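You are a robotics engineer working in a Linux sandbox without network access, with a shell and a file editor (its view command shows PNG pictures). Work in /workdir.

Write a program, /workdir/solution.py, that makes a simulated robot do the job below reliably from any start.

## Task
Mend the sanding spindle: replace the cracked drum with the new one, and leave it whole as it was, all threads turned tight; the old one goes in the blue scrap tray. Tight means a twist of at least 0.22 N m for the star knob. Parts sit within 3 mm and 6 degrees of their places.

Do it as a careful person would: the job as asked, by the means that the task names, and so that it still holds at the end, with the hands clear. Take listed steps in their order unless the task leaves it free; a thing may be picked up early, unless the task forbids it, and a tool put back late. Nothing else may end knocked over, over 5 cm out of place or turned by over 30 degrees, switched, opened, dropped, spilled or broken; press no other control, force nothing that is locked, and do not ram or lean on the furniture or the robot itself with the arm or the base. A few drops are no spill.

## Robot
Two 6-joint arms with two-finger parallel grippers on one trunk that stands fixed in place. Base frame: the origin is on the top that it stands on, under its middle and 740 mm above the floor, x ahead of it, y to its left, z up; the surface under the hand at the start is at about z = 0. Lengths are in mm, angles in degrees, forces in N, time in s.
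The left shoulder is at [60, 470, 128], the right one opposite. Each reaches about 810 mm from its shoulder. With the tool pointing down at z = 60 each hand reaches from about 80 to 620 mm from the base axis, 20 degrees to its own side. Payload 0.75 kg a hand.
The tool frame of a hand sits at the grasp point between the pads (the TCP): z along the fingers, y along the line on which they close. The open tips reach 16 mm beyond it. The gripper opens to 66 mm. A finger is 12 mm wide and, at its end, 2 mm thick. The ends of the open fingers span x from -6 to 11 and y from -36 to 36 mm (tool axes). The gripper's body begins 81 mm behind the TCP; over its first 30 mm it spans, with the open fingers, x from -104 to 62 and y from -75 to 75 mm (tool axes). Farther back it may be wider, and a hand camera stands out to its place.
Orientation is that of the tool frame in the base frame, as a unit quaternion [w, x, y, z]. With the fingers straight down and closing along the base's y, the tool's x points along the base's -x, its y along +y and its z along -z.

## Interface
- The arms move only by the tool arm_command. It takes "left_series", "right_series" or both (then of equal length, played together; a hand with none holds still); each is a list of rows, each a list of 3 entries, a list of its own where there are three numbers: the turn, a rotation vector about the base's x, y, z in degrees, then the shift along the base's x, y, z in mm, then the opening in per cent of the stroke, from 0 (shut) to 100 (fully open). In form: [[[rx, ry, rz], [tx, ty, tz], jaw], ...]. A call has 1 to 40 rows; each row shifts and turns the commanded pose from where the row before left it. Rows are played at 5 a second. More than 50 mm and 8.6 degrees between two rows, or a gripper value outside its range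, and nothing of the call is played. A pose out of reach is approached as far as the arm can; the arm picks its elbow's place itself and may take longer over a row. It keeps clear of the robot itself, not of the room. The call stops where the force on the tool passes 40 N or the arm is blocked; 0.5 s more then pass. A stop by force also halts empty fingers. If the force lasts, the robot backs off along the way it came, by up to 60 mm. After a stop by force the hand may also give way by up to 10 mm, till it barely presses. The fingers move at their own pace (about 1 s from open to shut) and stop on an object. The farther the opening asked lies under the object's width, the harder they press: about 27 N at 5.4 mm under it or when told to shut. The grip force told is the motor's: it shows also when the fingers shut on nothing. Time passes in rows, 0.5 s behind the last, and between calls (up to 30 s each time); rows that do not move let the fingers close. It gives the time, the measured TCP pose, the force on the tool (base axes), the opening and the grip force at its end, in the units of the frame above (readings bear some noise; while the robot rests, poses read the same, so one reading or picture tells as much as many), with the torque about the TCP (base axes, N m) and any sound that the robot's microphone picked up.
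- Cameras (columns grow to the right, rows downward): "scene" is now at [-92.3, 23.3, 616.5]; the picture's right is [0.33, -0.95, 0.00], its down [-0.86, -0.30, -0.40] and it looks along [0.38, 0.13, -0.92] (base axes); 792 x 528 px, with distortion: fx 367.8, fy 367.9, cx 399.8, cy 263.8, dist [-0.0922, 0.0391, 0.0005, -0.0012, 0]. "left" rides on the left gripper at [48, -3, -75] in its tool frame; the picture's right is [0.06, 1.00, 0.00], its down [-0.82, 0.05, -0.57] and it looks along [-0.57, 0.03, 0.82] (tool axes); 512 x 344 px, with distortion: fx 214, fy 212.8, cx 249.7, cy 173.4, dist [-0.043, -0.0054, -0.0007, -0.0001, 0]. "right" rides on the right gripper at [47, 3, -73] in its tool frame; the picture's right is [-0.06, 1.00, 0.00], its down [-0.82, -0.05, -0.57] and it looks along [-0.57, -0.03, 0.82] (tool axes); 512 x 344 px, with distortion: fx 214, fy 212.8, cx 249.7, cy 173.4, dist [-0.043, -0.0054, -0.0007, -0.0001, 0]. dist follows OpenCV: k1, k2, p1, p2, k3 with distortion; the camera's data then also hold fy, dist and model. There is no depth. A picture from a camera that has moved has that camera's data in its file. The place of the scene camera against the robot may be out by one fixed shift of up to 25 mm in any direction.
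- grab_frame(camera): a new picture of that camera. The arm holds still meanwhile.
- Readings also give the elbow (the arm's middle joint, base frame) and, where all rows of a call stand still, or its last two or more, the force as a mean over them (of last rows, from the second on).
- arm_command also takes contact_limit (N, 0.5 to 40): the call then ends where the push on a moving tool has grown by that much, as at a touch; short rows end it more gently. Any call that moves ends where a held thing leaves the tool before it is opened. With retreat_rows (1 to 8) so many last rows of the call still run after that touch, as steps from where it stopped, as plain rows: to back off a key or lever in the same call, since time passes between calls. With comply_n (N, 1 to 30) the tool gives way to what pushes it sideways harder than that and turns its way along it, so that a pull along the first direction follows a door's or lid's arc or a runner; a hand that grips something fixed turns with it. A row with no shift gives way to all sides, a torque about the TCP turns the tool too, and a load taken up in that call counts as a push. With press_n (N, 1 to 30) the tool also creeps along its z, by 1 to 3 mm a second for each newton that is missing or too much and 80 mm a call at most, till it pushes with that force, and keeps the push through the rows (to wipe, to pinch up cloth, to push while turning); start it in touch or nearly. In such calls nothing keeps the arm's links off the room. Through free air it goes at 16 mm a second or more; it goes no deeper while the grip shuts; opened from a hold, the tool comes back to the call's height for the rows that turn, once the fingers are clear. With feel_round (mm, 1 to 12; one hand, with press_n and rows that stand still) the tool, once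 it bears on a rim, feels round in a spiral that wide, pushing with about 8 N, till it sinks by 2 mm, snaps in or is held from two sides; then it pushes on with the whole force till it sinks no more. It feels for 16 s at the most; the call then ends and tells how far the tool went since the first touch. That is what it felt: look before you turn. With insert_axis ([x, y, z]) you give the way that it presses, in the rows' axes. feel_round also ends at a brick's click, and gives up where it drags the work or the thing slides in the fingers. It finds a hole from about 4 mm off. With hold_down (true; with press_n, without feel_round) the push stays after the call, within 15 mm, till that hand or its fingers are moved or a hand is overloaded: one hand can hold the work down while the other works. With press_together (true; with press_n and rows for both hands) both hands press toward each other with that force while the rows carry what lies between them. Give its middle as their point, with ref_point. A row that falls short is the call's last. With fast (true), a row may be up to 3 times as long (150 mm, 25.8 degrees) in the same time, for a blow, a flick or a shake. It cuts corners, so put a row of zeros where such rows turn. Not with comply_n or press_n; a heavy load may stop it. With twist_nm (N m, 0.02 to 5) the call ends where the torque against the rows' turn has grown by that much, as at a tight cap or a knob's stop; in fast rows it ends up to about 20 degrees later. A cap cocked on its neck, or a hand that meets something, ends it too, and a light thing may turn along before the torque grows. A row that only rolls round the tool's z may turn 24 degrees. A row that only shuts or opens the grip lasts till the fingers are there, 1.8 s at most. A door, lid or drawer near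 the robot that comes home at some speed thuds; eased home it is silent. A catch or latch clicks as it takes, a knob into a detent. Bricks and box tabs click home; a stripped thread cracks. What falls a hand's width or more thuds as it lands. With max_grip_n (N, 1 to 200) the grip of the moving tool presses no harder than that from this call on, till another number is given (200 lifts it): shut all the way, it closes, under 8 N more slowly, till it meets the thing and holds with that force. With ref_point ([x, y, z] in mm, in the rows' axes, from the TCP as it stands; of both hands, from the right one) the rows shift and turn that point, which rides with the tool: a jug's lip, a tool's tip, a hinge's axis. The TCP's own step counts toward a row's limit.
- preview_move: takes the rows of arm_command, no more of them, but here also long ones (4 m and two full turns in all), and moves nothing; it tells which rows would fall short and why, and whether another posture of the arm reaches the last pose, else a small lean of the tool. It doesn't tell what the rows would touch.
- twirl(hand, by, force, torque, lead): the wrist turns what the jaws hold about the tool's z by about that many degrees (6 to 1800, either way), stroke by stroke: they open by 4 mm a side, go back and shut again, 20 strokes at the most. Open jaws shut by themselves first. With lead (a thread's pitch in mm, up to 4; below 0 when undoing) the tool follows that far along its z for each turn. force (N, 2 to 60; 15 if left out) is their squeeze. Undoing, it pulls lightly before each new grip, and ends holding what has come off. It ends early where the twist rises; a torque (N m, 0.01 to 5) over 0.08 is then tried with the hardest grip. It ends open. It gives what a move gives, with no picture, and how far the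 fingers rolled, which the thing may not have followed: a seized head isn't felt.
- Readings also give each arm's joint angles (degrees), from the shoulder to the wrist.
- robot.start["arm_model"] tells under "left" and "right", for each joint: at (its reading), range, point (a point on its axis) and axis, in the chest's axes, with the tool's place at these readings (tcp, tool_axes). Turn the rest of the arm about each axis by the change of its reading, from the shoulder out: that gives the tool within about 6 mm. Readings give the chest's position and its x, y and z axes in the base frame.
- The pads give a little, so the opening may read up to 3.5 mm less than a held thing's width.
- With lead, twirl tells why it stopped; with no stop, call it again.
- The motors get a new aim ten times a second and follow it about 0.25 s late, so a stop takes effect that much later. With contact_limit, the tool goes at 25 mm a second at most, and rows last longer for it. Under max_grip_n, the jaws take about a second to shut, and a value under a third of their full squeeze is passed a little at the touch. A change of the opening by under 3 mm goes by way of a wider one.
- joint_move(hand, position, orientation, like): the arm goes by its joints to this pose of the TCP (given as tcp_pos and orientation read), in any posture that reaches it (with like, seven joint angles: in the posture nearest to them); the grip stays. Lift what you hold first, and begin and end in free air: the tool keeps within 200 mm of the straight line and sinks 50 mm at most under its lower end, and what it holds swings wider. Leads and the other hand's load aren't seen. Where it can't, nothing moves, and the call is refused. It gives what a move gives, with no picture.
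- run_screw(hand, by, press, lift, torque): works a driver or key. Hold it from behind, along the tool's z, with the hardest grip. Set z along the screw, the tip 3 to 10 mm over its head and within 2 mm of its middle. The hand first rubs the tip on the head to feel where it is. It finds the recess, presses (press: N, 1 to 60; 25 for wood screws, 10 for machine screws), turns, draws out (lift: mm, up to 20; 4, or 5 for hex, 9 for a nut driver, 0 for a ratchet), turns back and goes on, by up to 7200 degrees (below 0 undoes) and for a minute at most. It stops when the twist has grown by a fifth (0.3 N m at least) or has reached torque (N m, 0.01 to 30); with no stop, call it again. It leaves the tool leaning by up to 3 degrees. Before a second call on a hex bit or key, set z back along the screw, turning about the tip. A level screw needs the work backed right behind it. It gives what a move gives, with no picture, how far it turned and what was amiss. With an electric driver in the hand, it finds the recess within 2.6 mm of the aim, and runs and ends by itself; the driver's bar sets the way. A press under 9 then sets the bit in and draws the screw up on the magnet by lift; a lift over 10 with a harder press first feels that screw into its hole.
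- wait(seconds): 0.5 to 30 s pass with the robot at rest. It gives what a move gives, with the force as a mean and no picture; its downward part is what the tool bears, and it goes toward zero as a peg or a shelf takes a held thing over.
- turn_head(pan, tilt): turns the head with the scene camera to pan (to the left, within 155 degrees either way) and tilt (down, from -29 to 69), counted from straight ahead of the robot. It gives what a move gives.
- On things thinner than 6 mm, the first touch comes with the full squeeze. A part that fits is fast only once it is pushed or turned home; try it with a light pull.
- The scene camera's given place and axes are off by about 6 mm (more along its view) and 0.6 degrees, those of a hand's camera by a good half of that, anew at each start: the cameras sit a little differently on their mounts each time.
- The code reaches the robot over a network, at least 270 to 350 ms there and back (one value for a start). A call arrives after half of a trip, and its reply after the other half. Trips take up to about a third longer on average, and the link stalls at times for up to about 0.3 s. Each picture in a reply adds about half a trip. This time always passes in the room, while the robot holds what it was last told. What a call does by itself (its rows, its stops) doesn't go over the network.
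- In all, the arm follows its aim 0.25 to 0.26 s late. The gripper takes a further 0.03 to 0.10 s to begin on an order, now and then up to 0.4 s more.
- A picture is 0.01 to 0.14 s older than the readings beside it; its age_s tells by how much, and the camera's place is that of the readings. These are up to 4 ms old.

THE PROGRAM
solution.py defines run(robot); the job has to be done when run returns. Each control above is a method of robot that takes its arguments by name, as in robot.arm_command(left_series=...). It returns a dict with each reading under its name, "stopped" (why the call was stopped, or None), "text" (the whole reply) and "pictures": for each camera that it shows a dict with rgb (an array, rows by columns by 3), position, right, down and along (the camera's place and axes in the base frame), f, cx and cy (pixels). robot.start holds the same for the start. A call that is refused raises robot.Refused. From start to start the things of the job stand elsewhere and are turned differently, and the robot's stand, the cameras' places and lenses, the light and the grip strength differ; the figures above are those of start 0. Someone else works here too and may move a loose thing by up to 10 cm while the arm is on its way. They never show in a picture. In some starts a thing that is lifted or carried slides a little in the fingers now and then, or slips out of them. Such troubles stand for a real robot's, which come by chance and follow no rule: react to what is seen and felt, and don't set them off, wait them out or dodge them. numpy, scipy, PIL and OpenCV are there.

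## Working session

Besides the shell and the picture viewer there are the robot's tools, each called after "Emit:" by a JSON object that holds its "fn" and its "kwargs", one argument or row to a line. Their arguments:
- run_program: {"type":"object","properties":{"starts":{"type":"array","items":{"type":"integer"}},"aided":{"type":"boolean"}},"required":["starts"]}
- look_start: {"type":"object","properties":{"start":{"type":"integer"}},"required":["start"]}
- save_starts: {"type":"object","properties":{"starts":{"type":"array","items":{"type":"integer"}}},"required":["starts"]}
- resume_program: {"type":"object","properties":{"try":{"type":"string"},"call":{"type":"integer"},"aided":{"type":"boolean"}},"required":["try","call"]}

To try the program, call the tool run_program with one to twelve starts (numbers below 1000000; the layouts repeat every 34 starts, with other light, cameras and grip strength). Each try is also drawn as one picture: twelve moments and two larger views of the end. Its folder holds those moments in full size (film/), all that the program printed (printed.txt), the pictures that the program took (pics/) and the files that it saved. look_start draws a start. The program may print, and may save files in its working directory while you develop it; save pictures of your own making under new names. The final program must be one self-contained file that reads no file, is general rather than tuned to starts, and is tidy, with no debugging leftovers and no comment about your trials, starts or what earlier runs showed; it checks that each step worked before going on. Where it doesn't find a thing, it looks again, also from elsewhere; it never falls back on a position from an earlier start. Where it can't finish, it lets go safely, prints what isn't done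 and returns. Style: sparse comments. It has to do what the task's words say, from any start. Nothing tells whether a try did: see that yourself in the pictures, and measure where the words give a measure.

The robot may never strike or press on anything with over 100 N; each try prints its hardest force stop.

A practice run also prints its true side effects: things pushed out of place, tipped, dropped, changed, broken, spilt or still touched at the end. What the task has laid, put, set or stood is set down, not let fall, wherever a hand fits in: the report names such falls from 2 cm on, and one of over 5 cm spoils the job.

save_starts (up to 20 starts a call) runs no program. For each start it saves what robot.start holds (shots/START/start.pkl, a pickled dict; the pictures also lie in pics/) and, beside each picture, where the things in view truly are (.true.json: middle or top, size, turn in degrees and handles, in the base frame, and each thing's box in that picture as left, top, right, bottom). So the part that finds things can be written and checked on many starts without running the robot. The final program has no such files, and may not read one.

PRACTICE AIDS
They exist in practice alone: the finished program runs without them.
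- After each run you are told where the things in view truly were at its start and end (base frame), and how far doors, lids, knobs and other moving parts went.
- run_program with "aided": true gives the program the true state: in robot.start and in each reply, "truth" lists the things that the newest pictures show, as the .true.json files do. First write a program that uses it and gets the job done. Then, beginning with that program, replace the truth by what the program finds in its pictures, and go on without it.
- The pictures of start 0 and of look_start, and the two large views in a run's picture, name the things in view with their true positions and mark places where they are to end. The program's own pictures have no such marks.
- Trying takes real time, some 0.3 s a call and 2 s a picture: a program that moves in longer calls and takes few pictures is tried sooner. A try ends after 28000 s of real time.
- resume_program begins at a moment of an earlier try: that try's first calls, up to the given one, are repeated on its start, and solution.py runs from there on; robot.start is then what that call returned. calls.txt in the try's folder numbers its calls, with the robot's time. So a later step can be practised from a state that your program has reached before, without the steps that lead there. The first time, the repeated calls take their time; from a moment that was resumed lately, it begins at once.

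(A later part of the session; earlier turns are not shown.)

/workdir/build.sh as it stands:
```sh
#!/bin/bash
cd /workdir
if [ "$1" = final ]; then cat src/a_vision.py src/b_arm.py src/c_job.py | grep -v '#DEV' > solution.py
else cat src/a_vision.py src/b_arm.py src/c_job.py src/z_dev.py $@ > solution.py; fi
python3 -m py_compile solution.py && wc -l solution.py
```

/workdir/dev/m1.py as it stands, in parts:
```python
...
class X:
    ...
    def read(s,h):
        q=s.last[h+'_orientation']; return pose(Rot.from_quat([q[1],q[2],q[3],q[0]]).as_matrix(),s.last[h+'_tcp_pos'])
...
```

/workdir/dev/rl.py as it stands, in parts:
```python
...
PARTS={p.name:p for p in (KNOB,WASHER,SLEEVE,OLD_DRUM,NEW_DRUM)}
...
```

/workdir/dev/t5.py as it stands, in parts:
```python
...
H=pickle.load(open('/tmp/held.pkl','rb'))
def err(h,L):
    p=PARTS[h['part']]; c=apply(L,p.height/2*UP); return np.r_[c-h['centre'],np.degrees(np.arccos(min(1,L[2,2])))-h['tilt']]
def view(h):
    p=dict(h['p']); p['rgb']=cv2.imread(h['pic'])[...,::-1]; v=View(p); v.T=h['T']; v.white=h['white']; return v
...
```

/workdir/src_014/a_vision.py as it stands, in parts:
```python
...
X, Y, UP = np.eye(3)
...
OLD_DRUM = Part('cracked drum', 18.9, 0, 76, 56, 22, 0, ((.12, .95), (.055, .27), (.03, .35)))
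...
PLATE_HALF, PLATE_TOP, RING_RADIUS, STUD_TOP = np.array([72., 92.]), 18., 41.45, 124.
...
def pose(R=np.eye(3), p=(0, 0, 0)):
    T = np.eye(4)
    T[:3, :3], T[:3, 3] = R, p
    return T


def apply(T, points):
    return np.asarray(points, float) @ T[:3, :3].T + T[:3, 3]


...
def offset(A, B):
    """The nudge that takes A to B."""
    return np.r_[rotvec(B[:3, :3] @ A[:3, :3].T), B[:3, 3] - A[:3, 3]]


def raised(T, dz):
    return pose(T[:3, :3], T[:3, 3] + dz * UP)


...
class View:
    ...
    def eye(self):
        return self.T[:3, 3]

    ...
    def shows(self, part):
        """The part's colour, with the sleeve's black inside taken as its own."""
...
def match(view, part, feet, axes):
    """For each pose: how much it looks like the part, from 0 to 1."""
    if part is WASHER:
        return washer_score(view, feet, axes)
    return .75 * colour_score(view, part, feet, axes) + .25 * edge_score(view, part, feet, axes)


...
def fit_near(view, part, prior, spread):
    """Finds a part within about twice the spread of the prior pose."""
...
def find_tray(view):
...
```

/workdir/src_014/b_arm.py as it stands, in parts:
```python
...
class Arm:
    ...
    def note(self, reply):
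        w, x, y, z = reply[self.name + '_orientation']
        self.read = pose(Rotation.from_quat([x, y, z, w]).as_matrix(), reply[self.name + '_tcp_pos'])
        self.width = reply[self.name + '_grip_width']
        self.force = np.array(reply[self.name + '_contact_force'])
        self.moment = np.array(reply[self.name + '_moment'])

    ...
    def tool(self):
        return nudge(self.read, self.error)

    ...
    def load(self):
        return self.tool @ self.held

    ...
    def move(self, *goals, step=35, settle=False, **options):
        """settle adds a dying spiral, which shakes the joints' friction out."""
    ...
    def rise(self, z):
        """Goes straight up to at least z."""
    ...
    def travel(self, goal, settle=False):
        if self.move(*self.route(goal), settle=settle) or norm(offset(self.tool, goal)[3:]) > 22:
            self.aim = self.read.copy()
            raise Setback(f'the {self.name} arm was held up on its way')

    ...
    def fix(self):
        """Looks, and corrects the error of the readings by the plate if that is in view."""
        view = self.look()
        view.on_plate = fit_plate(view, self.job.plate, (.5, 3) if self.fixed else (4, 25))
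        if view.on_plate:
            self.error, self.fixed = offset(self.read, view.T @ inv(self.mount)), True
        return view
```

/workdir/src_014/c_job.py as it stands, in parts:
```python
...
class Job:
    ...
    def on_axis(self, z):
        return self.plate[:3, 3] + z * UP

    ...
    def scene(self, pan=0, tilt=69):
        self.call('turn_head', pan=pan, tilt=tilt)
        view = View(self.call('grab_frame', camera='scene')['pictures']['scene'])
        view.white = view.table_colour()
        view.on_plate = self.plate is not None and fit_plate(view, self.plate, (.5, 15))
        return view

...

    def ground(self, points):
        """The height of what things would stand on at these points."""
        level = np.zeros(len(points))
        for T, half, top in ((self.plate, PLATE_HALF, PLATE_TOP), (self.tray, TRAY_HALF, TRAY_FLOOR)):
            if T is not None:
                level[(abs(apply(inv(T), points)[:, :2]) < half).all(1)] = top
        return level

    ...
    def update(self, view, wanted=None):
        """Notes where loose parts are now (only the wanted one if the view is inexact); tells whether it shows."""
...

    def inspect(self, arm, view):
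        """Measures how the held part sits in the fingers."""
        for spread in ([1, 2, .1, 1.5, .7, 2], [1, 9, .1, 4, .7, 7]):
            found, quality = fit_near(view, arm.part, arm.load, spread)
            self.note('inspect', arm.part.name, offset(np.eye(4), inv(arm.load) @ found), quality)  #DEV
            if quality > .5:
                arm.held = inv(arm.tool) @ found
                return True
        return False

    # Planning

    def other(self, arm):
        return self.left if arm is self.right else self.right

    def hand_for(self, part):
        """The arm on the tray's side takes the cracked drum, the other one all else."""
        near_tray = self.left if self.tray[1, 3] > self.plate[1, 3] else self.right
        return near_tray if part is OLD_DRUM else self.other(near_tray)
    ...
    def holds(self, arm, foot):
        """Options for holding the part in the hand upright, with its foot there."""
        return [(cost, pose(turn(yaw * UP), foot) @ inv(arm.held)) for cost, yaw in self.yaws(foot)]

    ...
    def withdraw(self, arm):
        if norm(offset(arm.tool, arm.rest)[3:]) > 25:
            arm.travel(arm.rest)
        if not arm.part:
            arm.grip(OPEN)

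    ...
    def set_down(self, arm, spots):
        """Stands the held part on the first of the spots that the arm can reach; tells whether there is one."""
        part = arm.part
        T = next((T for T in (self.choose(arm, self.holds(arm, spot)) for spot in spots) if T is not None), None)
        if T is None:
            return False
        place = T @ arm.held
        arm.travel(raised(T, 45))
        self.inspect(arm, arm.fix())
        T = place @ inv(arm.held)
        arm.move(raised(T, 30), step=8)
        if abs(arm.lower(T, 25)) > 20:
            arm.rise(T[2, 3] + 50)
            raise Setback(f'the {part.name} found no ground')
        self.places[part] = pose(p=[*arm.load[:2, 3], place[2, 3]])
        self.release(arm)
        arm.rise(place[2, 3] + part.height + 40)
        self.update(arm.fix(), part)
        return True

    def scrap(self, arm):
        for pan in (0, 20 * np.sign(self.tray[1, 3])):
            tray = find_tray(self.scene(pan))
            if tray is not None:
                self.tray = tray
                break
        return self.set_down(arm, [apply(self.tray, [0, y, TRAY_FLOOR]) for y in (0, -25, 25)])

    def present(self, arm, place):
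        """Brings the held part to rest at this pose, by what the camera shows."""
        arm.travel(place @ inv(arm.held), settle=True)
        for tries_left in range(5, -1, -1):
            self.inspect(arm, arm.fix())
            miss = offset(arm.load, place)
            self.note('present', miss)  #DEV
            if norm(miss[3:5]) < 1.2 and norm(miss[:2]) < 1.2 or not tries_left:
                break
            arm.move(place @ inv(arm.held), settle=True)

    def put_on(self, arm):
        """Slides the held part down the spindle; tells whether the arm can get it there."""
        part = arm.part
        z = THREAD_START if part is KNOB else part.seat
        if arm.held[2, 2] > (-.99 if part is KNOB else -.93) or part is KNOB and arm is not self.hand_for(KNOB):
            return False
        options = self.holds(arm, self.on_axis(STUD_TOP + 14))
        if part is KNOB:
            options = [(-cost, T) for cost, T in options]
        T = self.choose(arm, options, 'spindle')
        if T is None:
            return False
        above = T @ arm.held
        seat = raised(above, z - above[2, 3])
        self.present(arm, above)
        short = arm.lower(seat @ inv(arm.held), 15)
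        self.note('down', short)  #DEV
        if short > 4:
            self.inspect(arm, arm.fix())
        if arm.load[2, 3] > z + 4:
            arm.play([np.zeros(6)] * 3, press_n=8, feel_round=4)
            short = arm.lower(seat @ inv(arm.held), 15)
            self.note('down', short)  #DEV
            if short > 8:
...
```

```bash
cd /workdir && sed -n '421,900p' src/c_job.py; cat src/z_dev.py
```

```text
    def reach_knob(self, roll):
        arm = self.hand_for(KNOB)
        self.overlook(arm)
        self.centre_over(arm, tool_at(self.on_axis(STUD_TOP + 44), 0))
        T = self.knob_grasp(arm, roll)
        arm.move(raised(T, STUD_TOP + 44 - T[2, 3]))
        return arm

    def grip_knob(self, arm, roll):
        """Rolls the open hand back and takes a new hold of the knob."""
        T = self.knob_grasp(arm, roll)
        arm.grip(88)
        arm.roll(arm.split(T)[5] - arm.split(arm.tool)[5])
        if norm(offset(arm.tool, T)[3:]) > 3.5:
            arm.move(T, step=10, settle=True)
        self.close_on(arm, KNOB)

    def turn_knob(self, arm, roll, **options):
        """Rolls the wrist that far from its middle, following the thread; tells whether it was stopped."""
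        start = arm.split(arm.tool)[5]
        angle = arm.split(self.knob_grasp(arm, roll))[5] - start
        stopped = arm.roll(angle, LEAD * angle, **options)
        self.knob_height = np.clip(self.knob_height + LEAD * (arm.split(arm.tool)[5] - start), KNOB.seat, THREAD_START)
        self.peek(arm)  #DEV
        return stopped

    @staticmethod
    def comes_up(arm):
        """Whether the gripped knob follows a light pull."""
        before = arm.tool[2, 3]
        arm.shift(16 * UP, 4)
        if arm.tool[2, 3] > before + 4:
            return True
        arm.shift(-16 * UP)
        return False

    def unscrew(self):
        arm = self.reach_knob(-ROLL)
        for _ in range(14):
            self.grip_knob(arm, -ROLL)
            self.turn_knob(arm, ROLL, **(dict(twist_nm=.45) if self.knob_height > THREAD_START - 2 else {}))
            if self.knob_height > THREAD_START - .5:
                below = arm.tool[:3, 3] - self.on_axis(THREAD_START)
                if self.comes_up(arm):
                    self.stack.remove(KNOB)
                    self.knob_height = THREAD_START
                    arm.take(KNOB, pose(p=arm.tool[:3, 3] - below))
                    arm.rise(arm.tool[2, 3] + 20)
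                    return
        raise Unfinished('the star knob does not come off')

    def start_thread(self, arm):
        """Turns the knob onto the stud under a light push; tells whether the thread has caught."""
        arm.shift(-7 * UP)
        self.turn_knob(arm, -ROLL, rate=15, twist_nm=.45)
        arm.shift(7 * UP)
        if self.comes_up(arm):
            self.knob_height = THREAD_START
        return self.knob_height < THREAD_START

    def tighten(self):
        """Screws the knob down and winds it up in small steps."""
        arm = self.reach_knob(ROLL)
        for _ in range(14):
            self.grip_knob(arm, ROLL)
            if self.knob_height > THREAD_START - .3:
                if not self.start_thread(arm):
                    arm.lower(self.knob_grasp(arm, -ROLL), 10)
            elif self.turn_knob(arm, 15 - ROLL, rate=10, twist_nm=.2):
                twists = []
                while len(twists) < 14 and max(twists, default=0) < TWIST:
                    arm.roll(-3)
                    twists.append(arm.moment[2])
                self.note('twists', np.array(twists) * 100, self.knob_height)  #DEV
                self.peek(arm)  #DEV
                if max(twists) > LEAST_TWIST:
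                    arm.grip(OPEN)
                    arm.rise(STUD_TOP + 44)
                    self.check_knob(arm)
                    self.twist = max(twists)
                    return
        raise Unfinished('the star knob does not get tight')

    def check_knob(self, arm):
        """A knob that is tight before it is down clamps nothing."""
        view = self.overlook(arm)
        found, quality = fit_near(view, KNOB, pose(p=self.on_axis(KNOB.seat)), [.3, .3, .1, .5, .5, 4])
        self.note('knob', found[:3, 3] - self.on_axis(KNOB.seat), quality, self.knob_height)  #DEV
        if view.on_plate and quality > .5 and found[2, 3] > KNOB.seat + 4:
            raise Unfinished('the star knob is tight, but not down on its seat')

    # The whole job

    def finish(self):
        """Takes the hands away and tells whether the cracked drum still shows in the tray."""
        for arm in self.arms:
            self.withdraw(arm)
        if not self.update(self.scene(), OLD_DRUM):
            self.places[OLD_DRUM] = None
        return self.scrapped()

    def step(self):
        """Does what comes next, and tells whether the job is done."""
        holding = [arm for arm in self.arms if arm.part]
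        lost = [part for part, place in self.places.items() if place is None]
        if holding:
            self.deliver(holding[0])
        elif lost:
            self.search(lost[0])
        elif self.stack != ORDER[:len(self.stack)] and self.stack[-1] is KNOB:
            self.unscrew()
        elif self.stack != ORDER[:len(self.stack)]:
            self.take_off(self.stack[-1])
        elif not self.scrapped():
            self.pick(OLD_DRUM)
        elif self.stack != ORDER:
            self.pick(ORDER[len(self.stack)])
        elif not self.twist:
            self.tighten()
        else:
            return self.finish()
        return False

    def work(self):
        for arm in self.arms:
            arm.calibrate()
        self.survey()
        setbacks = 0
        for _ in range(80):
            try:
                if self.step():
                    return
            except (Setback, self.robot.Refused) as setback:
                print(f'Setback: {setback}.')
                self.note('SETBACK', setback)  #DEV
                setbacks += 1
                if setbacks > 12:
                    break
                for arm in self.arms:
                    arm.aim = arm.read.copy()
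                    if not arm.part:
                        arm.grip(OPEN)
        raise Unfinished('too many steps failed')

    def let_go(self, arm):
        """Stands down what the hand holds, if need be right under it, and takes the hand away."""
        if arm.part and not self.set_down(arm, self.free_spots(arm)):
            arm.lower(raised(arm.tool, -arm.load[2, 3]), 10)
        self.release(arm)
        self.withdraw(arm)

    def undone(self):
        missing = [f'the {part.name} is not in its place' for k, part in enumerate(ORDER)
                   if self.stack[:k + 1] != ORDER[:k + 1]]
        return ['the cracked drum is not in the tray'] * (not self.scrapped()) + missing \
            + ['the star knob is not tightened'] * (not self.twist)


def run(robot):
    job = Job(robot)
    try:
        job.work()
        print(f'Done: new drum fitted, cracked drum in the tray, star knob tightened to {job.twist:.2f} N m.')
    except (Unfinished, Setback, robot.Refused) as reason:
        for arm in job.arms:
            with suppress(Setback, robot.Refused):
                job.let_go(arm)
        print(f'Stopped, as {reason}. Not done: {"; ".join(job.undone())}.')


import pickle, sys, traceback
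np.set_printoptions(precision=1, suppress=True, linewidth=250, floatmode='fixed')
LOG, TRACE, TRUTH = [], [], {}
def _fmt(a):
    return f'{a:.2f}' if isinstance(a, (float, np.floating)) else str(a)
def _note(self, *a): TRACE.append('        ' + ' '.join(map(_fmt, a)))
Job.note = _note
Job.peek = lambda self, arm: arm.look()
_call = Job.call
def _logged(self, name, **k):
    o = _call(self, name, **k)
    where = '<'.join([f.name for f in traceback.extract_stack()[-2::-1] if f.name not in ('play', 'run', 'work', '_run', 'step', 'deliver', 'look', '_fix2') and f.name[0] not in '<_'][:3])
    keep = dict(o)
    if 'pictures' in keep: keep['pictures'] = {c: {a: b for a, b in p.items() if a != 'rgb'} | dict(rgb=cv2.imencode('.png', np.ascontiguousarray(p['rgb']))[1] if KEEP else None) for c, p in o['pictures'].items()}
    LOG.append(dict(name=name, k=k, o=keep, where=where, stack=[p.name for p in self.stack], places={p.name: T for p, T in self.places.items()}, knob=self.knob_height, plate=self.plate, page=self.page, tray=self.tray, arms={a.name: dict(tool=a.tool, error=a.error, mount=a.mount, given=a.given_mount, white=a.white, held=a.held, aim=a.aim, jaw=a.jaw, span=a.span, fixed=a.fixed, shoulder=a.shoulder, part=a.part and a.part.name) for a in (self.left, self.right)}))
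    line = f'{len(LOG):3d} {where}'
    extra = [l for l in o['text'].split('\n') if not l.startswith(('left_', 'right_', 'chest', 'head', 'time_s', 'taken', 'left joints', 'right joints'))]
    if name == 'arm_command' or name == 'wait':
        for a in (self.left, self.right):
            if a.name + '_series' in k or name == 'wait' and a.part:
                t = a.split(a.tool); t[:2] -= (0, 0) if self.plate is None else self.plate[:2, 3]
                line += f' t{o["time_s"]:.0f} {a.name[0]} {t} F{a.force} M{a.moment * 10} w{a.width}'
        line += ' ' + ' '.join(f'{a}={b}' for a, b in k.items() if 'series' not in a)
    elif name == 'grab_frame':
        for t in o.get('truth', []):
            if t['name'] in [p.name for p in (KNOB, WASHER, SLEEVE, OLD_DRUM, NEW_DRUM)]:
                s = (*t['centre'], t['tilt'], t['yaw'])
                if TRUTH.get(t['name']) != s: TRUTH[t['name']] = s; line += f' |{t["name"][:7]} ' + ','.join(f'{x:.0f}' for x in s)
    TRACE.append(line + ' ' + ' '.join(extra)[:200].replace('the force on the tool changed by as much as was asked; the commanded pose now lies on the row\'s line, as far along as the tool got', 'TOUCH').replace('; the commanded pose is now the measured one', ''))
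    return o
Job.call = _logged
_fix = Arm.fix
def _fix2(self):
    v = _fix(self); TRACE[-1] += f' fix {self.error}' if v.on_plate else ' nofix'; return v
Arm.fix = _fix2
KEEP = False
_run = run
def run(robot):
    try: _run(robot)
    except BaseException: print(traceback.format_exc()[-900:]); TRACE.append(traceback.format_exc())
    finally:
        open('trace.txt', 'w').write('\n'.join(TRACE)); pickle.dump(LOG, open('log.pkl', 'wb'))
```

```bash
cd /workdir && ls runs | tail -30; cat dev/sum.sh; grep -n -B14 -A12 "down 99\|down 100\|down 101\|down 98" runs/015_start16/trace.txt | cut -c1-230
```

```text
007_start12
007_start16
007_start2
007_start21
007_start3
008_start0
009_start0
009_start12
010_start1
010_start8
011_start1
011_start8
012_start1
013_start1
014_start11
014_start13
014_start2
014_start21
015_start10
015_start12
015_start14
015_start15
015_start16
015_start17
015_start3
015_start4
015_start5
015_start6
015_start7
015_start9
#!/bin/bash
# usage: sum.sh RUNPREFIX
for d in /workdir/runs/$1_start*; do t=$d/trace.txt
echo "== $(basename $d) down:$(grep -h ' down ' $t | awk '{printf " %.0f",$2}') | on:$(grep -h on_spindle $t | awk '{printf " %s",$NF}') | pres $(grep -c '  present' $t) | touch $(grep -c 'put_on.*TOUCH' $t) feel $(grep -c feel_round $t) | insp-fail $(grep '  inspect' $t | awk '$NF<=0.5' | wc -l) | $(grep -h '  twists' $t | tr -s ' ' | tr '\n' ' ') $(grep -h '  knob' $t | tr -s ' ')"
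grep -h "SETBACK\|left the tool\|Error\|sound" $t | cut -c1-200
done
186-167 move<travel<present t339 r [  3.1   1.4 190.3  -0.5   2.0  -0.3] F[1.0 1.2 0.8] M[-1.8  0.0  0.2] w37.0  
187-168 fix<present<put_on |new dru 177,-20,171,2,-113  fix [-1.0 -5.3 -3.7  8.8 -5.3 -5.6]
188-        inspect new drum [ 0.0  0.1 -0.0 -0.1  0.0 -0.0] 0.71
189-        present [ 0.9 -0.8  2.3  3.5  2.6  5.4]
190-169 move<present<put_on t344 r [  4.2   0.5 189.6  -0.7   1.6  -0.2] F[-0.4 -0.7 -2.3] M[0.3 0.9 0.0] w37.0  
191-170 fix<present<put_on |new dru 180,-18,173,1,-111  fix [-1.3 -5.3 -3.8  8.6 -4.2 -5.6]
192-        inspect new drum [-0.0 -0.1  0.0  0.0 -0.0  0.0] 0.68
193-        present [ 0.5 -0.4  0.3 -0.0 -0.8  3.3]
194-171 lower<put_on t346 r [  4.0   1.7 177.5  -0.7   1.4  -0.0] F[ 5.7 14.3  7.1] M[-3.5  2.0  0.1] w37.0  
195-172 lower<put_on t347 r [  3.3  -0.3 178.7  -0.1   1.0   0.0] F[ -3.4 -13.9  -6.6] M[ 2.8  0.2 -0.2] w37.0 contact_limit=6 stopped in row 3 (right hand): TOUCH
196-173 lower<put_on t349 r [  3.3  -0.1 178.9  -0.1   1.0   0.0] F[ -2.9 -10.8  -4.6] M[2.0 0.5 0.4] w37.0 seconds=0.8 
197-174 lower<put_on t350 r [  3.1   0.6 177.7   0.7   0.8  -0.1] F[ 1.1  4.3 16.6] M[-6.8  1.4  0.2] w37.0  
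198-175 lower<put_on t352 r [  3.4   0.4 176.6   0.8   0.5  -0.1] F[-3.0 -8.0 -4.0] M[ 3.5  0.3 -0.3] w37.0 contact_limit=6 stopped in row 3 (right hand): TOUCH
199-176 lower<put_on t354 r [  3.4   0.5 176.7   0.9   0.5  -0.1] F[-2.9 -7.5 -5.1] M[ 3.0  0.2 -0.2] w37.0 seconds=0.8 
200:        down 99.95
201-177 fix<put_on |new dru 180,-19,161,1,-110  fix [-1.4 -5.1 -3.6  8.7 -3.8 -5.0]
202-        inspect new drum [-2.0  1.0  0.0 -0.5 -1.5  0.4] 0.69
203-178 put_on t360 r [  3.3   1.9 140.9  -1.5   0.2  -0.2] F[-0.5 -2.0 -0.5] M[ 2.7 -0.3  0.1] w37.0 press_n=8 feel_round=4 the right tool went since the first touch: [-0.3, 0.0, -36.1] stopped in row 3 (right hand): it sank and 
204-179 put_on t362 r [  3.3   1.9 140.9  -1.5   0.2  -0.2] F[-1.1 -2.7 -0.5] M[ 2.2 -0.5 -0.2] w37.0 seconds=0.8 
205-180 lower<put_on t363 r [  3.7   0.7 123.8   0.1   0.3  -0.1] F[ 4.4 14.0  0.5] M[-2.5  0.0 -0.1] w37.0  
206-181 lower<put_on t365 r [  3.7   0.4 105.4   1.2   0.0  -0.3] F[ 4.6 12.8  1.1] M[-2.9  0.4  0.1] w37.0 contact_limit=6 
207-182 lower<put_on t367 r [ 4.3  0.0 94.8  1.9 -0.2 -0.3] F[-0.3  1.0 -0.1] M[-0.3 -1.3  0.0] w37.0 contact_limit=6 stopped in row 4 (right hand): TOUCH
208-183 lower<put_on t369 r [ 4.3  0.0 94.8  1.9 -0.2 -0.3] F[2.8 9.0 1.7] M[-5.0 -0.1  0.5] w37.0 seconds=0.8 
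209-184 lower<put_on t370 r [ 4.3  0.1 94.3  2.6 -0.2 -0.2] F[ 2.0  5.5 12.4] M[-8.9 -1.8  1.4] w37.1  
210-185 lower<put_on t372 r [ 4.3  0.0 75.4  2.1 -0.0 -0.5] F[-1.1 -3.5 -1.6] M[ 2.9 -0.1 -0.5] w37.1 contact_limit=6 stopped in row 4 (right hand): TOUCH
211-186 lower<put_on t374 r [ 4.4  0.0 75.4  2.0 -0.0 -0.5] F[-0.3 -3.9 -2.0] M[ 2.9 -0.3 -0.3] w37.1 seconds=0.8 
212-        down -1.07
```

```bash
cd /workdir && cat dev/mk5.py dev/t5.py dev/rl.py dev/troubles.py dev/mkresume.py; ls dev
```

```text
# collects held-part pictures with truth into /tmp/held.pkl
import sys; sys.path.insert(0,'/workdir/dev')
from rl import *
out=[]
for d in sorted(sum([glob.glob(f'/workdir/runs/{p}_start*') for p in sys.argv[1:]],[])):
    r=Run(d); tr={int(l[:4].split()[0]):l for l in open(d+'/trace.txt').read().split('\n') if l[:4].strip()[:3].strip().isdigit()}
    first=None
    for i,l in enumerate(r.log,1):
        a=[(n,a) for n,a in l['arms'].items() if a['part']]
        if not a: first=None; continue
        n,a=a[0]
        if first is None: first=a['held']
        if l['name']!='grab_frame' or l['k']['camera']!=n or not l['where'].startswith('fix') or 'nofix' in tr[i]: continue
        v=r.view(i); t=v.truth.get(a['part'])
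        if t is None: continue
        sp=np.array([180,-20 if l['plate'][1,3]>-45 else -70,0]); nx=r.log[i]['arms'][n]
        out.append(dict(run=d.split('/')[-1],i=i,where=l['where'],part=a['part'],tool=v.tool,held=a['held'],first=first,after=nx['held'],centre=np.array(t['centre'])+l['plate'][:3,3]-sp,zz=t['foot_top_z'],tilt=t['tilt'],pic=r.pic[i],p=l['o']['pictures'][n],T=v.T,white=v.white))
pickle.dump(out,open('/tmp/held.pkl','wb')); print(len(out))
import sys,time; sys.path.insert(0,'/workdir/dev')
from rl import *
H=pickle.load(open('/tmp/held.pkl','rb'))
def err(h,L):
    p=PARTS[h['part']]; c=apply(L,p.height/2*UP); return np.r_[c-h['centre'],np.degrees(np.arccos(min(1,L[2,2])))-h['tilt']]
def view(h):
    p=dict(h['p']); p['rgb']=cv2.imread(h['pic'])[...,::-1]; v=View(p); v.T=h['T']; v.white=h['white']; return v
if __name__=='__main__':
  for n in PARTS:
    for key in ('first','after'):
      for w in ('present','other'):
        hs=[h for h in H if h['part']==n and ('present' in h['where'])==(w=='present')]
        if not hs: continue
        E=np.array([np.r_[(e:=err(h,h['tool']@h[key]))[:3]@h['tool'][:3,:3],e[3]] for h in hs]); print(n[:8],key,w,len(E),'mean',E.mean(0),'sd',E.std(0),'max',abs(E).max(0))
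import sys,pickle,glob,json,os
sys.path.insert(0,'/workdir/dev')
import numpy as np, cv2
from mont import mont
src=''.join(open('/workdir/src/'+f).read() for f in ('a_vision.py','b_arm.py','c_job.py'))
exec(src,globals())
np.set_printoptions(precision=1, suppress=True, linewidth=200,floatmode='fixed')
PARTS={p.name:p for p in (KNOB,WASHER,SLEEVE,OLD_DRUM,NEW_DRUM)}
class Run:
    def __init__(s,d):
        s.d=d if os.path.isdir(d) else glob.glob(f'/workdir/runs/{d}')[0]; s.log=pickle.load(open(s.d+'/log.pkl','rb'))
        pics=sorted(f for f in glob.glob(s.d+'/pics/*.png') if not os.path.basename(f).startswith('000_'))
        s.grabs=[i+1 for i,l in enumerate(s.log) if l['name']=='grab_frame']; s.pic=dict(zip(s.grabs[::-1],pics[::-1]))
    def job(s,i):
        l=s.log[i-1]; j=Job.__new__(Job); j.plate,j.page,j.tray=l['plate'],l['page'],l['tray']; j.note=lambda *a:None
        for n,side in (('left',1),('right',-1)):
            a=Arm.__new__(Arm); a.shoulder=np.array([60,470*side,128.]); a.side=side; setattr(j,n,a)
        j.arms=(j.left,j.right)
        return j
    def view(s,i,fix=True):
        l=s.log[i-1]; c=l['k']['camera']; p=dict(l['o']['pictures'][c]); p['rgb']=cv2.imread(s.pic[i])[...,::-1]; v=View(p)
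        if c=='scene':
            v.white=v.table_colour()
            if l['plate'] is not None and fix: fit_plate(v,l['plate'],(.5,15))
        else:
            a=(s.log[i] if i<len(s.log) else l)['arms'][c]; v.white=a['white']; v.tool=nudge(v.given@inv(a['given']),a['error']); v.T=v.tool@a['mount']; v.arm=l['arms'][c]
        v.truth={t['name']:t for t in l['o'].get('truth',[])}
        return v
    def show(s,ids,cols=4,w=480,h=322):
        mont([s.pic[i] for i in ids],'/tmp/m.png',cols,w,h,[f'{i} {s.log[i-1]["where"].replace("look<","").replace("fix<_fix2<","")}' for i in ids])
def crop(v,uv,e=(),S=3,half=None):
    c=uv.mean(0).astype(int); half=half or int(abs(uv-c).max()*1.3)+4; S=max(1,int(200/half)+1)
    im=np.pad(v.rgb,((400,400),(400,400),(0,0)))[c[1]+400-half:c[1]+400+half,c[0]+400-half:c[0]+400+half]
    im=cv2.resize(im,None,fx=S,fy=S,interpolation=cv2.INTER_CUBIC).clip(0,255).astype(np.uint8)
    for p in uv: cv2.circle(im,tuple(((p-c+half+.5)*S).astype(int).tolist()),1,(0,0,255),-1)
    for p in e: cv2.circle(im,tuple(((p-c+half+.5)*S).astype(int).tolist()),1,(0,255,0),-1)
    return im
import sys,glob,pickle,re,numpy as np
for d in sorted(sum([glob.glob(f'/workdir/runs/{p}_start*') for p in sys.argv[1:]],[])):
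    L=open(d+'/trace.txt').read().split('\n'); out=[]; last=''
    for l in L:
        if l[:4].strip().isdigit(): last=l
        m=re.match(r'\s+inspect (.*) \[(.*)\] (.*)',l)
        if m:
            x=np.array(m[2].split(),float)
            if float(m[3])>.5 and (abs(x[:2]).max()>3.5 or abs(x[3:]).max()>3.5): out.append(f'  slide? {" ".join(last.split()[:2])} {m[1]} {x} q{m[3]}')
    log=pickle.load(open(d+'/log.pkl','rb')); pos={}
    for i,l in enumerate(log):
        for a in l['arms'].values():
            if a['part']: pos.pop(a['part'],None)
        held=[a['part'] for a in l['arms'].values()]
        for t in l['o'].get('truth',[]) if l['name']=='grab_frame' else []:
            if 'centre' in t and t['name'] not in held:
                c=np.array(t['centre'][:2]); p=pos.get(t['name'])
                if p is not None and np.linalg.norm(c-p)>3: out.append(f'  moved {i+1} {l["where"]} {t["name"]} {p}->{c}')
                pos[t['name']]=c
    if out: print(d.split('/')[-1]); print('\n'.join(out))
# usage: mkresume.py RUN CALL [stack names,...] -> src/y_resume.py
import sys,pickle,base64,numpy as np
log=pickle.load(open(f'/workdir/runs/{sys.argv[1]}/log.pkl','rb')); i=int(sys.argv[2]); l=dict(log[min(i,len(log)-1)]); l.pop('o'); l.pop('k')
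if len(sys.argv)>3: l['stack']=sys.argv[3].split(','); l.setdefault('places',{})
for n,a in l['arms'].items(): a['jaw']=next((x['k'][n+'_series'][-1][2] for x in log[:i][::-1] if x['name']=='arm_command' and n+'_series' in x['k']),100.)
def conv(x):
    if isinstance(x,np.ndarray): return ('A',x.tolist())
    if isinstance(x,dict): return {k:conv(v) for k,v in x.items()}
    if isinstance(x,np.generic): return x.item()
    return x
open('/workdir/src/y_resume.py','w').write('STATE = '+repr(conv(l))+'''
def _un(x):
    if isinstance(x, tuple): return np.array(x[1])
    if isinstance(x, dict): return {k: _un(v) for k, v in x.items()}
    return x
def resumed(robot):
    S = _un(STATE); P = {p.name: p for p in (KNOB, WASHER, SLEEVE, OLD_DRUM, NEW_DRUM)}
    j = Job.__new__(Job); j.robot = robot; j.plate, j.tray, j.page = S['plate'], S['tray'], S['page']
    j.stack = [P[n] for n in S['stack']]; j.places = {P[n]: T for n, T in S['places'].items()}; j.knob_height, j.twist = S.get('knob', 120.), 0.
    o = robot.wait(seconds=.5)
    for n, side in (('left', 1), ('right', -1)):
        a = Arm.__new__(Arm); s = S['arms'][n]; a.job, a.name, a.side = j, n, side; a.note(o)
        a.shoulder = s.get('shoulder', np.array([60, 470 * side, 128.])); a.rest = tool_at([200, 330 * side, 290], 0)
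        a.aim, a.error, a.jaw = a.read.copy(), s['error'], s['jaw']; a.given_mount, a.mount, a.white, a.fixed = s['given'], s['mount'], s['white'], True
        a.part, a.held, a.span = s['part'] and P[s['part']], s['held'], a.width; setattr(j, n, a)
    j.arms = j.left, j.right
    return j
''')
base0.py
cam0.py
cmdtrack.py
e1.py
e2.py
e3.py
e4.py
e5.py
kin.py
kindata.pkl
m1.py
m2.py
mk5.py
mkresume.py
mont.py
rl.py
sum.sh
t1.py
t2.py
t3.py
t4.py
t5.py
troubles.py
v1.py
v2.py
```

```bash
cd /workdir && ls -la /tmp/held.pkl; python3 dev/mk5.py 014 015 && python3 dev/t5.py; python3 dev/troubles.py 014 015 | cut -c1-160
```

```text
-rw-r--r-- 1 agent agent 432076 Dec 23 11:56 /tmp/held.pkl
361
star kno first present 69 mean [ 0.6  0.3 -0.3 -0.3] sd [1.5 0.7 0.5 0.6] max [3.4 2.2 1.3 1.5]
star kno first other 44 mean [ 0.1  0.1 -0.2  0.4] sd [2.1 1.0 1.8 0.8] max [3.9 3.0 7.5 2.5]
star kno after present 69 mean [-0.2  0.2  1.1 -2.7] sd [1.0 0.7 0.5 1.5] max [2.1 2.0 2.3 5.3]
star kno after other 44 mean [0.6 0.0 0.9 0.7] sd [1.1 1.0 0.7 1.2] max [2.9 3.0 2.4 3.9]
clamp wa first present 48 mean [-0.2  0.4 -0.9  0.0] sd [1.4 0.8 0.9 0.5] max [4.2 2.0 3.0 1.0]
clamp wa first other 45 mean [0.6 0.7 0.0 0.1] sd [1.3 1.3 1.2 0.4] max [4.1 4.3 3.9 1.0]
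clamp wa after present 48 mean [-0.4  0.2  0.3 -0.4] sd [1.3 0.8 0.5 0.7] max [2.8 1.7 1.5 1.9]
clamp wa after other 45 mean [0.2 0.6 0.5 0.1] sd [1.1 1.4 1.1 0.7] max [2.9 4.2 3.6 2.1]
sanding  first present 46 mean [-0.1 -0.1  0.1 -0.1] sd [1.6 0.8 1.3 0.6] max [3.7 2.2 4.2 1.5]
sanding  first other 45 mean [ 1.4  0.4 -1.9 -0.2] sd [1.6 1.6 5.2 0.7] max [ 6.0  5.7 26.8  2.3]
sanding  after present 46 mean [-0.5 -0.2  0.6 -0.2] sd [1.3 0.9 0.4 0.5] max [3.1 2.5 1.7 1.0]
sanding  after other 45 mean [ 0.6  0.4  0.3 -0.0] sd [1.6 1.6 2.0 0.8] max [ 5.5  5.8 11.1  5.0]
cracked  first other 17 mean [ 0.5  0.1 -3.6  0.4] sd [1.1 0.7 7.8 0.9] max [ 3.9  1.6 25.2  1.6]
cracked  after other 17 mean [ 0.3 -0.0  0.6  0.2] sd [0.9 0.5 0.6 0.4] max [3.3 1.1 1.4 0.7]
new drum first present 37 mean [0.2 0.3 0.0 0.2] sd [1.4 0.7 1.2 0.5] max [4.3 1.9 3.9 1.2]
new drum first other 10 mean [0.9 0.6 0.8 0.2] sd [0.9 0.9 0.6 0.4] max [2.3 2.1 1.5 0.9]
new drum after present 37 mean [ 0.0  0.2  0.2 -0.1] sd [1.1 0.7 0.5 0.5] max [2.9 2.0 1.0 0.9]
new drum after other 10 mean [ 0.6  0.5  0.6 -0.2] sd [0.5 0.9 0.6 0.3] max [1.2 1.9 1.8 0.8]
014_start13
  slide? 91 fix<set_down clamp washer [-0.4  2.7  0.   0.2 -0.3 -5.4] q0.86
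  slide? 115 fix sanding sleeve [ 0.  -1.6  0.  -0.   0.  -5.9] q0.71
  slide? 142 fix cracked drum [ -2.1  -0.9  -0.    0.1  -2.8 -23.8] q0.86
  slide? 202 fix<present<put_on sanding sleeve [-0.8  0.3  0.  -0.7 -0.7 -4.8] q0.61
014_start2
  moved 229 fix<pick clamp washer [ 240. -222.]->[ 259. -276.]
015_start10
  slide? 62 fix star knob [-1.4  0.4  0.  -4.3 -0.2 -1.9] q0.94
  slide? 65 fix<set_down star knob [-0.4  1.4  0.   1.2 -0.1 -4.1] q0.94
  moved 196 fix<pick sanding sleeve [ 225. -174.]->[ 163. -163.]
015_start14
  slide? 63 fix star knob [-1.6  0.1  0.  -4.  -0.4 -1. ] q0.94
015_start3
  moved 149 fix<set_down<scrap scrap tray [120. 250.]->[119. 253.]
015_start4
  slide? 57 fix star knob [-0.2 -0.1 -0.  -3.7 -0.2 -8. ] q0.98
  slide? 108 fix sanding sleeve [ 1.7 -1.1  0.   3.6  1.3 -2.5] q0.71
  slide? 197 fix<present<put_on sanding sleeve [-0.1 -0.4 -0.   0.4 -0.  -3.8] q0.64
015_start5
  slide? 114 fix sanding sleeve [-1.4 -8.  -0.   1.3  1.3 -8.4] q0.75
  slide? 117 fix<set_down sanding sleeve [  1.6   7.7  -0.   -0.5  -0.9 -18.7] q0.86
015_start7
  slide? 169 fix<present<put_on new drum [ 0.4  0.4 -0.  -0.2  0.4 -4.2] q0.74
015_start9
  moved 165 fix clamp washer [  77. -179.]->[  14. -177.]
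```

```bash
cd /workdir && cat > dev/t6.py <<'EOF'
import sys,time; sys.path.insert(0,'/workdir/dev')
from t5 import *
def insp(view, part, load):
    tip = 1 if part.height > 30 else .2
    sag = min(14, .5 * part.grasp - 6)
    res=[]
    for prior, spread in ((load, [tip, 2*tip, .1, 1.5, .7, 2]), (load @ pose(p=-sag * UP), [tip, 9*tip if part.height>30 else 4, .1, 4, .7, .5*sag+4])):
        t=time.time(); found, q = fit_near(view, part, prior, spread)
        res.append((found,q,match(view,part,found[:3,3],found[:3,2]),time.time()-t))
    return res
rng=np.random.default_rng(0); out=[]
for h in H[::2]:
    p=PARTS[h['part']]; v=view(h)
    # truth-based pose, with the estimate's axis
    L=h['tool']@h['first']; L[:3,3]+= (h['centre']-apply(L,p.height/2*UP))*[0,0,1]
    for dz in (0, rng.uniform(4, 30 if p.height>30 else 10)):
        r=insp(v,p,L@pose(p=dz*UP))
        out.append(dict(h=(h['run'],h['i']),part=h['part'],dz=dz,e=[err(h,x[0]) for x in r],q=[x[1] for x in r],m=[float(x[2]) for x in r],t=[x[3] for x in r]))
pickle.dump(out,open('/tmp/t6.pkl','wb'))
EOF
time python3 dev/t6.py; cat > dev/t6b.py <<'EOF'
import pickle,numpy as np
np.set_printoptions(precision=2,suppress=True,linewidth=200)
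O=pickle.load(open('/tmp/t6.pkl','rb'))
for n in sorted({o['part'] for o in O}):
  for slid in (0,1):
    os=[o for o in O if o['part']==n and (o['dz']>0)==slid]
    for k in (0,1):
        E=np.array([o['e'][k] for o in os]); q=np.array([o['q'][k] for o in os]); m=np.array([o['m'][k] for o in os]); good=(abs(E[:,2])<3.5)
        f=lambda a:np.percentile(a,[0,10,50,100]) if len(a) else ''
        print(n[:9],slid,k,len(os),'good',good.sum(),'sd',E[good].std(0),'q+m good',f((q+m)[good]),'bad',f((q+m)[~good]),'t%.2f'%np.mean([o['t'][k] for o in os]))
EOF
python3 dev/t6b.py 2>/dev/null
```

```text
clamp was 0 0 51 good 51 sd [1.49 1.04 0.81 0.45] q+m good [1.08 1.16 1.26 1.65] bad  t0.04
clamp was 0 1 51 good 51 sd [1.46 1.03 0.82 1.54] q+m good [1.15 1.2  1.28 1.63] bad  t0.09
clamp was 1 0 51 good 44 sd [1.68 1.23 1.38 0.48] q+m good [0.85 0.97 1.26 1.63] bad [0.69 0.73 0.92 1.05] t0.03
clamp was 1 1 51 good 50 sd [1.48 1.04 0.82 1.8 ] q+m good [1.13 1.19 1.29 1.63] bad [1.17 1.17 1.17 1.17] t0.09
cracked d 0 0 10 good 10 sd [0.55 0.4  0.56 0.4 ] q+m good [1.78 1.83 1.87 1.92] bad  t0.04
cracked d 0 1 10 good 10 sd [0.57 0.4  0.58 0.4 ] q+m good [1.76 1.83 1.88 1.93] bad  t0.30
cracked d 1 0 10 good 2 sd [0.18 0.09 0.09 0.4 ] q+m good [1.88 1.88 1.9  1.92] bad [0.83 0.84 0.95 1.41] t0.04
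cracked d 1 1 10 good 10 sd [0.58 0.39 0.58 0.41] q+m good [1.78 1.82 1.87 1.93] bad  t0.29
new drum 0 0 22 good 22 sd [1.02 0.64 0.54 0.44] q+m good [1.41 1.45 1.5  1.69] bad  t0.04
new drum 0 1 22 good 22 sd [1.05 0.64 0.6  0.45] q+m good [1.41 1.46 1.51 1.69] bad  t0.28
new drum 1 0 22 good 3 sd [1.46 0.27 0.98 0.71] q+m good [1.5  1.5  1.5  1.53] bad [0.53 0.87 0.98 1.3 ] t0.03
new drum 1 1 22 good 22 sd [1.04 0.64 0.57 0.44] q+m good [1.41 1.46 1.51 1.65] bad  t0.27
sanding s 0 0 45 good 45 sd [1.4  1.   0.63 0.41] q+m good [1.18 1.33 1.48 1.88] bad  t0.05
sanding s 0 1 45 good 44 sd [1.38 1.01 0.65 0.42] q+m good [1.19 1.33 1.48 1.88] bad [1.42 1.42 1.42 1.42] t0.28
sanding s 1 0 45 good 6 sd [1.83 1.22 1.5  0.34] q+m good [1.13 1.25 1.52 1.81] bad [0.53 0.64 0.94 1.41] t0.03
sanding s 1 1 45 good 43 sd [1.39 1.01 0.64 0.42] q+m good [1.28 1.35 1.49 1.88] bad [1.12 1.14 1.21 1.3 ] t0.27
star knob 0 0 53 good 53 sd [1.05 0.85 0.46 0.66] q+m good [1.67 1.73 1.84 1.94] bad  t0.04
star knob 0 1 53 good 53 sd [1.07 0.84 0.48 1.96] q+m good [1.74 1.78 1.84 1.94] bad  t0.06
star knob 1 0 53 good 50 sd [1.23 0.85 0.53 0.68] q+m good [1.56 1.71 1.83 1.94] bad [1.21 1.24 1.33 1.4 ] t0.03
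star knob 1 1 53 good 53 sd [1.06 0.85 0.47 2.03] q+m good [1.73 1.78 1.83 1.92] bad  t0.06
real	1m15.183s
user	1m11.589s
sys	0m5.087s
```

```bash
cd /workdir && python3 - <<'EOF' 2>/dev/null
import pickle,numpy as np
np.set_printoptions(precision=2,suppress=True,linewidth=200)
O=pickle.load(open('/tmp/t6.pkl','rb'))
for o in O:
    s=np.array(o['q'])+o['m']+[.05,0]; k=s.argmax()
    if abs(o['e'][k][2])>2.5 or abs(o['e'][1][2])>3.5 or s[k]<1.15: print(o['h'],o['part'],round(o['dz'],1),k,np.array(o['e']).ravel(),np.array(o['q']),np.array(o['m']))
EOF
```

```text
('014_start13', 238) clamp washer 6.5 0 [-1.47  1.04  1.1  -0.11 -2.48  1.22  3.99  6.78] [0.69 0.67] [0.48 0.5 ]
('014_start21', 205) sanding sleeve 0 0 [ 0.1  -1.55 -2.98 -0.03  0.1  -1.53 -3.   -0.03] [0.81 0.81] [0.94 0.94]
('014_start21', 205) sanding sleeve 28.3 1 [ 0.05 -0.76 25.86  0.97  0.09 -1.55 -2.99 -0.02] [0.21 0.81] [0.52 0.94]
('015_start15', 231) clamp washer 9.6 1 [-2.23  0.37  3.04  0.01 -1.42  0.76  0.08  0.15] [0.48 0.72] [0.37 0.43]
('015_start16', 110) sanding sleeve 0 0 [ 2.47  0.18 -1.11 -0.56 -3.61  1.25 -6.43 10.  ] [0.65 0.68] [0.76 0.74]
('015_start16', 110) sanding sleeve 26.5 1 [ 2.73  0.66 23.86  0.86 -7.36  1.99 13.84  9.74] [0.19 0.64] [0.44 0.66]
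('015_start16', 208) sanding sleeve 29.3 1 [  1.12  -1.09  27.85   0.82 -11.61  -1.07   4.27  14.26] [0.18 0.42] [0.35 0.7 ]
```

```bash
cd /workdir && python3 - <<'EOF' 2>/dev/null
import sys; sys.path.insert(0,'/workdir/dev')
from t5 import *
ims=[]
for h in H:
    if (h['run'],h['i']) in (('015_start16',110),('015_start16',208),('014_start21',205)):
        v=view(h); p=PARTS[h['part']]; L=h['tool']@h['first']
        f,q=fit_near(v,p,L,[1,2,.1,1.5,.7,2]); e,uv,_,_=v.dbg
        im=v.rgb.astype(np.uint8).copy()
        for x in uv: cv2.circle(im,tuple(x.astype(int).tolist()),1,(0,0,255),-1)
        for x in e: cv2.circle(im,tuple(x.astype(int).tolist()),1,(0,255,0),-1)
        ims.append(np.vstack([im,np.repeat((v.shows(p)*255).astype(np.uint8)[...,None],3,2)]))
cv2.imwrite('/tmp/m.png',np.hstack(ims)[...,::-1])
EOF
```

```text
(no output)
```

View /tmp/m.png

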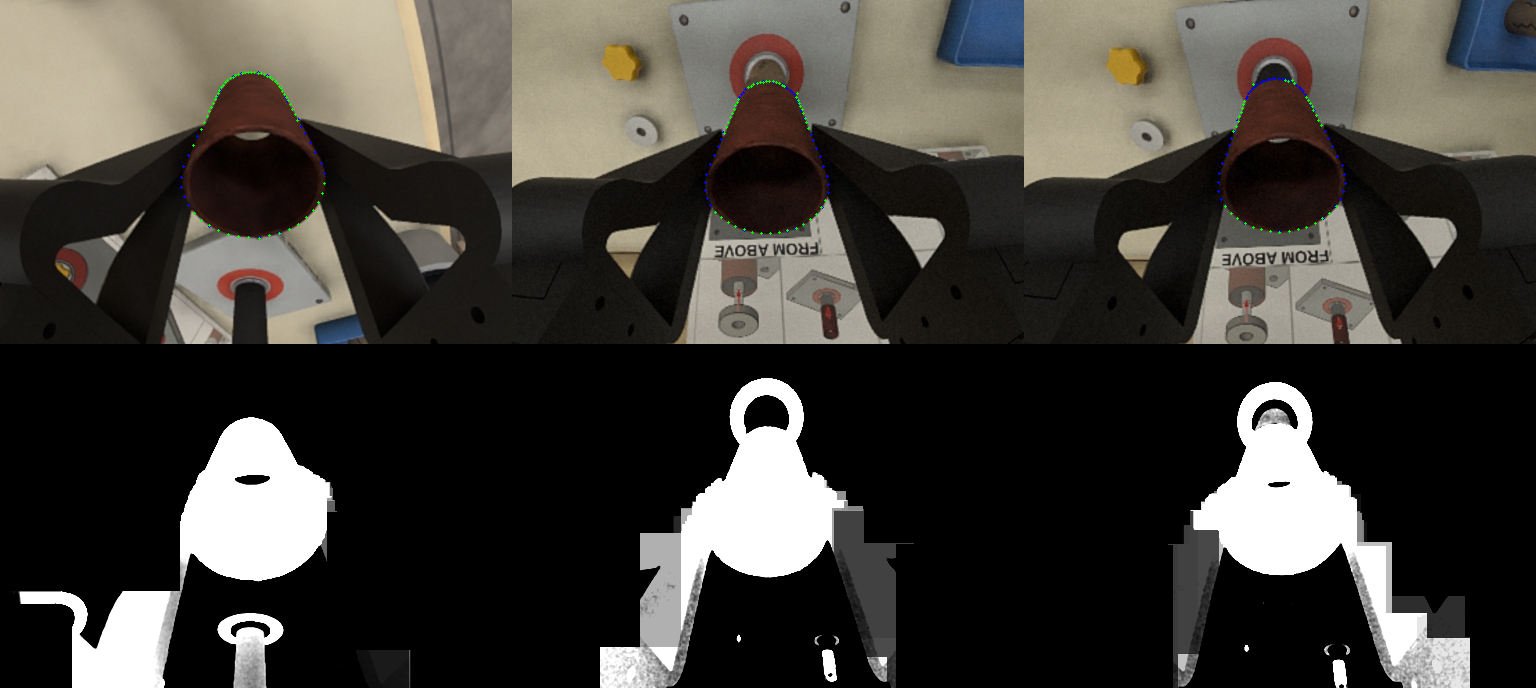

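```bash
cd /workdir && python3 - <<'EOF'
import re
p='src/c_job.py'; s=open(p).read()
a=s.index('    def inspect(self, arm, view):'); b=s.index('    # Planning')
s=s[:a]+'''    def inspect(self, arm):
        """Measures how the held part sits in the fingers: as before, slid down, or swung."""
        view, part = arm.fix(), arm.part
        tip, sag = (1, 14) if part.height > 30 else (.2, 5)
        fits = []
        for odds, drop, spread in ((.05, 0, [tip, 2 * tip, .1, 1.5, .7, 2]),
                                   (0, sag, [tip, 2 * tip, .1, 2.5, .7, 4 + sag / 2]),
                                   (-.15, 0, [1, 9, .1, 4, .7, 4])):
            found, quality = fit_near(view, part, arm.load @ pose(p=-drop * UP), spread)
            fits.append((odds + quality + match(view, part, found[:3, 3], found[:3, 2]), found))
        merit, found = max(fits, key=lambda fit: fit[0])
        self.note('inspect', part.name, offset(np.eye(4), inv(arm.load) @ found), ' '.join(f'{f[0]:.2f}' for f in fits), merit / 2.1)  #DEV
        if merit > 1.05:
            arm.held = inv(arm.tool) @ found

'''+s[b:]
s=s.replace('self.inspect(arm, arm.fix())','self.inspect(arm)')
s=s.replace('''    def scrap(self, arm):
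        for pan in (0, 20 * np.sign(self.tray[1, 3])):
            tray = find_tray(self.scene(pan))
            if tray is not None:
                self.tray = tray
                break
        return''','''    def scrap(self, arm):
        if norm((arm.tool - self.tray)[:2, 3]) < 130:
            self.withdraw(arm)
        self.view_tray()
        return''')
s=s.replace('''    def ground(self, points):''','''    def view_tray(self):
        for pan in (0, 20 * np.sign(self.tray[1, 3])):
            view = self.scene(pan)
            tray = find_tray(view)
            if tray is not None:
                self.tray = tray
                break
        return view

    def ground(self, points):''')
s=s.replace('if not self.update(self.scene(), OLD_DRUM):','if not self.update(self.view_tray(), OLD_DRUM):')
s=s.replace('''        arm.travel(place @ inv(arm.held), settle=True)
        for tries_left in range(5, -1, -1):
            self.inspect(arm)
            miss = offset(arm.load, place)
            self.note('present', miss)  #DEV
            if norm(miss[3:5]) < 1.2 and norm(miss[:2]) < 1.2 or not tries_left:
                break
            arm.move(place @ inv(arm.held), settle=True)
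''','''        arm.travel(raised(place, 30) @ inv(arm.held))
        self.inspect(arm)
        for _ in range(6):
            arm.move(place @ inv(arm.held), settle=True)
            self.inspect(arm)
            miss = offset(arm.load, place)
            self.note('present', miss)  #DEV
            if norm(miss[3:5]) < 1.2 and norm(miss[:2]) < 1.2 and miss[5] < 8:
                break
''')
s=s.replace('''        options = self.holds(arm, self.on_axis(STUD_TOP + 14))
''','''        options = self.holds(arm, self.on_axis(STUD_TOP + 44))
''')
s=s.replace('''        above = T @ arm.held
        seat = raised(above, z - above[2, 3])
        self.present(arm, above)
''','''        seat = raised(T @ arm.held, z - STUD_TOP - 44)
        self.present(arm, raised(seat, STUD_TOP + 14 - z))
''')
s=s.replace('''        self.inspect(arm)
        due =''','''        self.inspect(arm)
        if norm((arm.load - self.plate)[:2, 3]) < 30:
            arm.rise(arm.tool[2, 3] + STUD_TOP + 8 - arm.load[2, 3])
        due =''')
open(p,'w').write(s)
EOF
grep -n "def put_on" -A45 src/c_job.py | head -60; ./build.sh
```

```text
381:    def put_on(self, arm):
382-        """Slides the held part down the spindle; tells whether the arm can get it there."""
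383-        part = arm.part
384-        z = THREAD_START if part is KNOB else part.seat
385-        if arm.held[2, 2] > (-.99 if part is KNOB else -.93) or part is KNOB and arm is not self.hand_for(KNOB):
386-            return False
387-        options = self.holds(arm, self.on_axis(STUD_TOP + 44))
388-        if part is KNOB:
389-            options = [(-cost, T) for cost, T in options]
390-        T = self.choose(arm, options, 'spindle')
391-        if T is None:
392-            return False
393-        seat = raised(T @ arm.held, z - STUD_TOP - 44)
394-        self.present(arm, raised(seat, STUD_TOP + 14 - z))
395-        short = arm.lower(seat @ inv(arm.held), 15)
396-        self.note('down', short)  #DEV
397-        if short > 4:
398-            self.inspect(arm)
399-        if arm.load[2, 3] > z + 4:
400-            arm.play([np.zeros(6)] * 3, press_n=8, feel_round=4)
401-            short = arm.lower(seat @ inv(arm.held), 15)
402-            self.note('down', short)  #DEV
403-            if short > 8:
404-                arm.rise(T[2, 3])
405-                raise Setback(f'the {part.name} did not go on')
406-        self.peek(arm)  #DEV
407-        if part is KNOB and not self.start_thread(arm):
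408-            arm.rise(T[2, 3])
409-            raise Setback('the thread did not catch')
410-        self.release(arm)
411-        self.stack.append(part)
412-        arm.rise(STUD_TOP + 30)
413-        if not self.on_spindle(self.overlook(arm), part):
414-            self.places[self.stack.pop()] = None
415-            raise Setback(f'the {part.name} is not on the spindle')
416-        return True
417-
418-    def deliver(self, arm):
419-        """Takes the held part where it belongs now, or else stands it on the table."""
420-        self.inspect(arm)
421-        if norm((arm.load - self.plate)[:2, 3]) < 30:
422-            arm.rise(arm.tool[2, 3] + STUD_TOP + 8 - arm.load[2, 3])
423-        due = self.stack + [arm.part] == ORDER[:len(self.stack) + 1]
424-        if not (arm.part is OLD_DRUM and self.scrap(arm) or due and self.put_on(arm)
425-                or self.set_down(arm, self.free_spots(arm))):
426-            raise Unfinished(f'there is no place for the {arm.part.name}')
1307 solution.py
```

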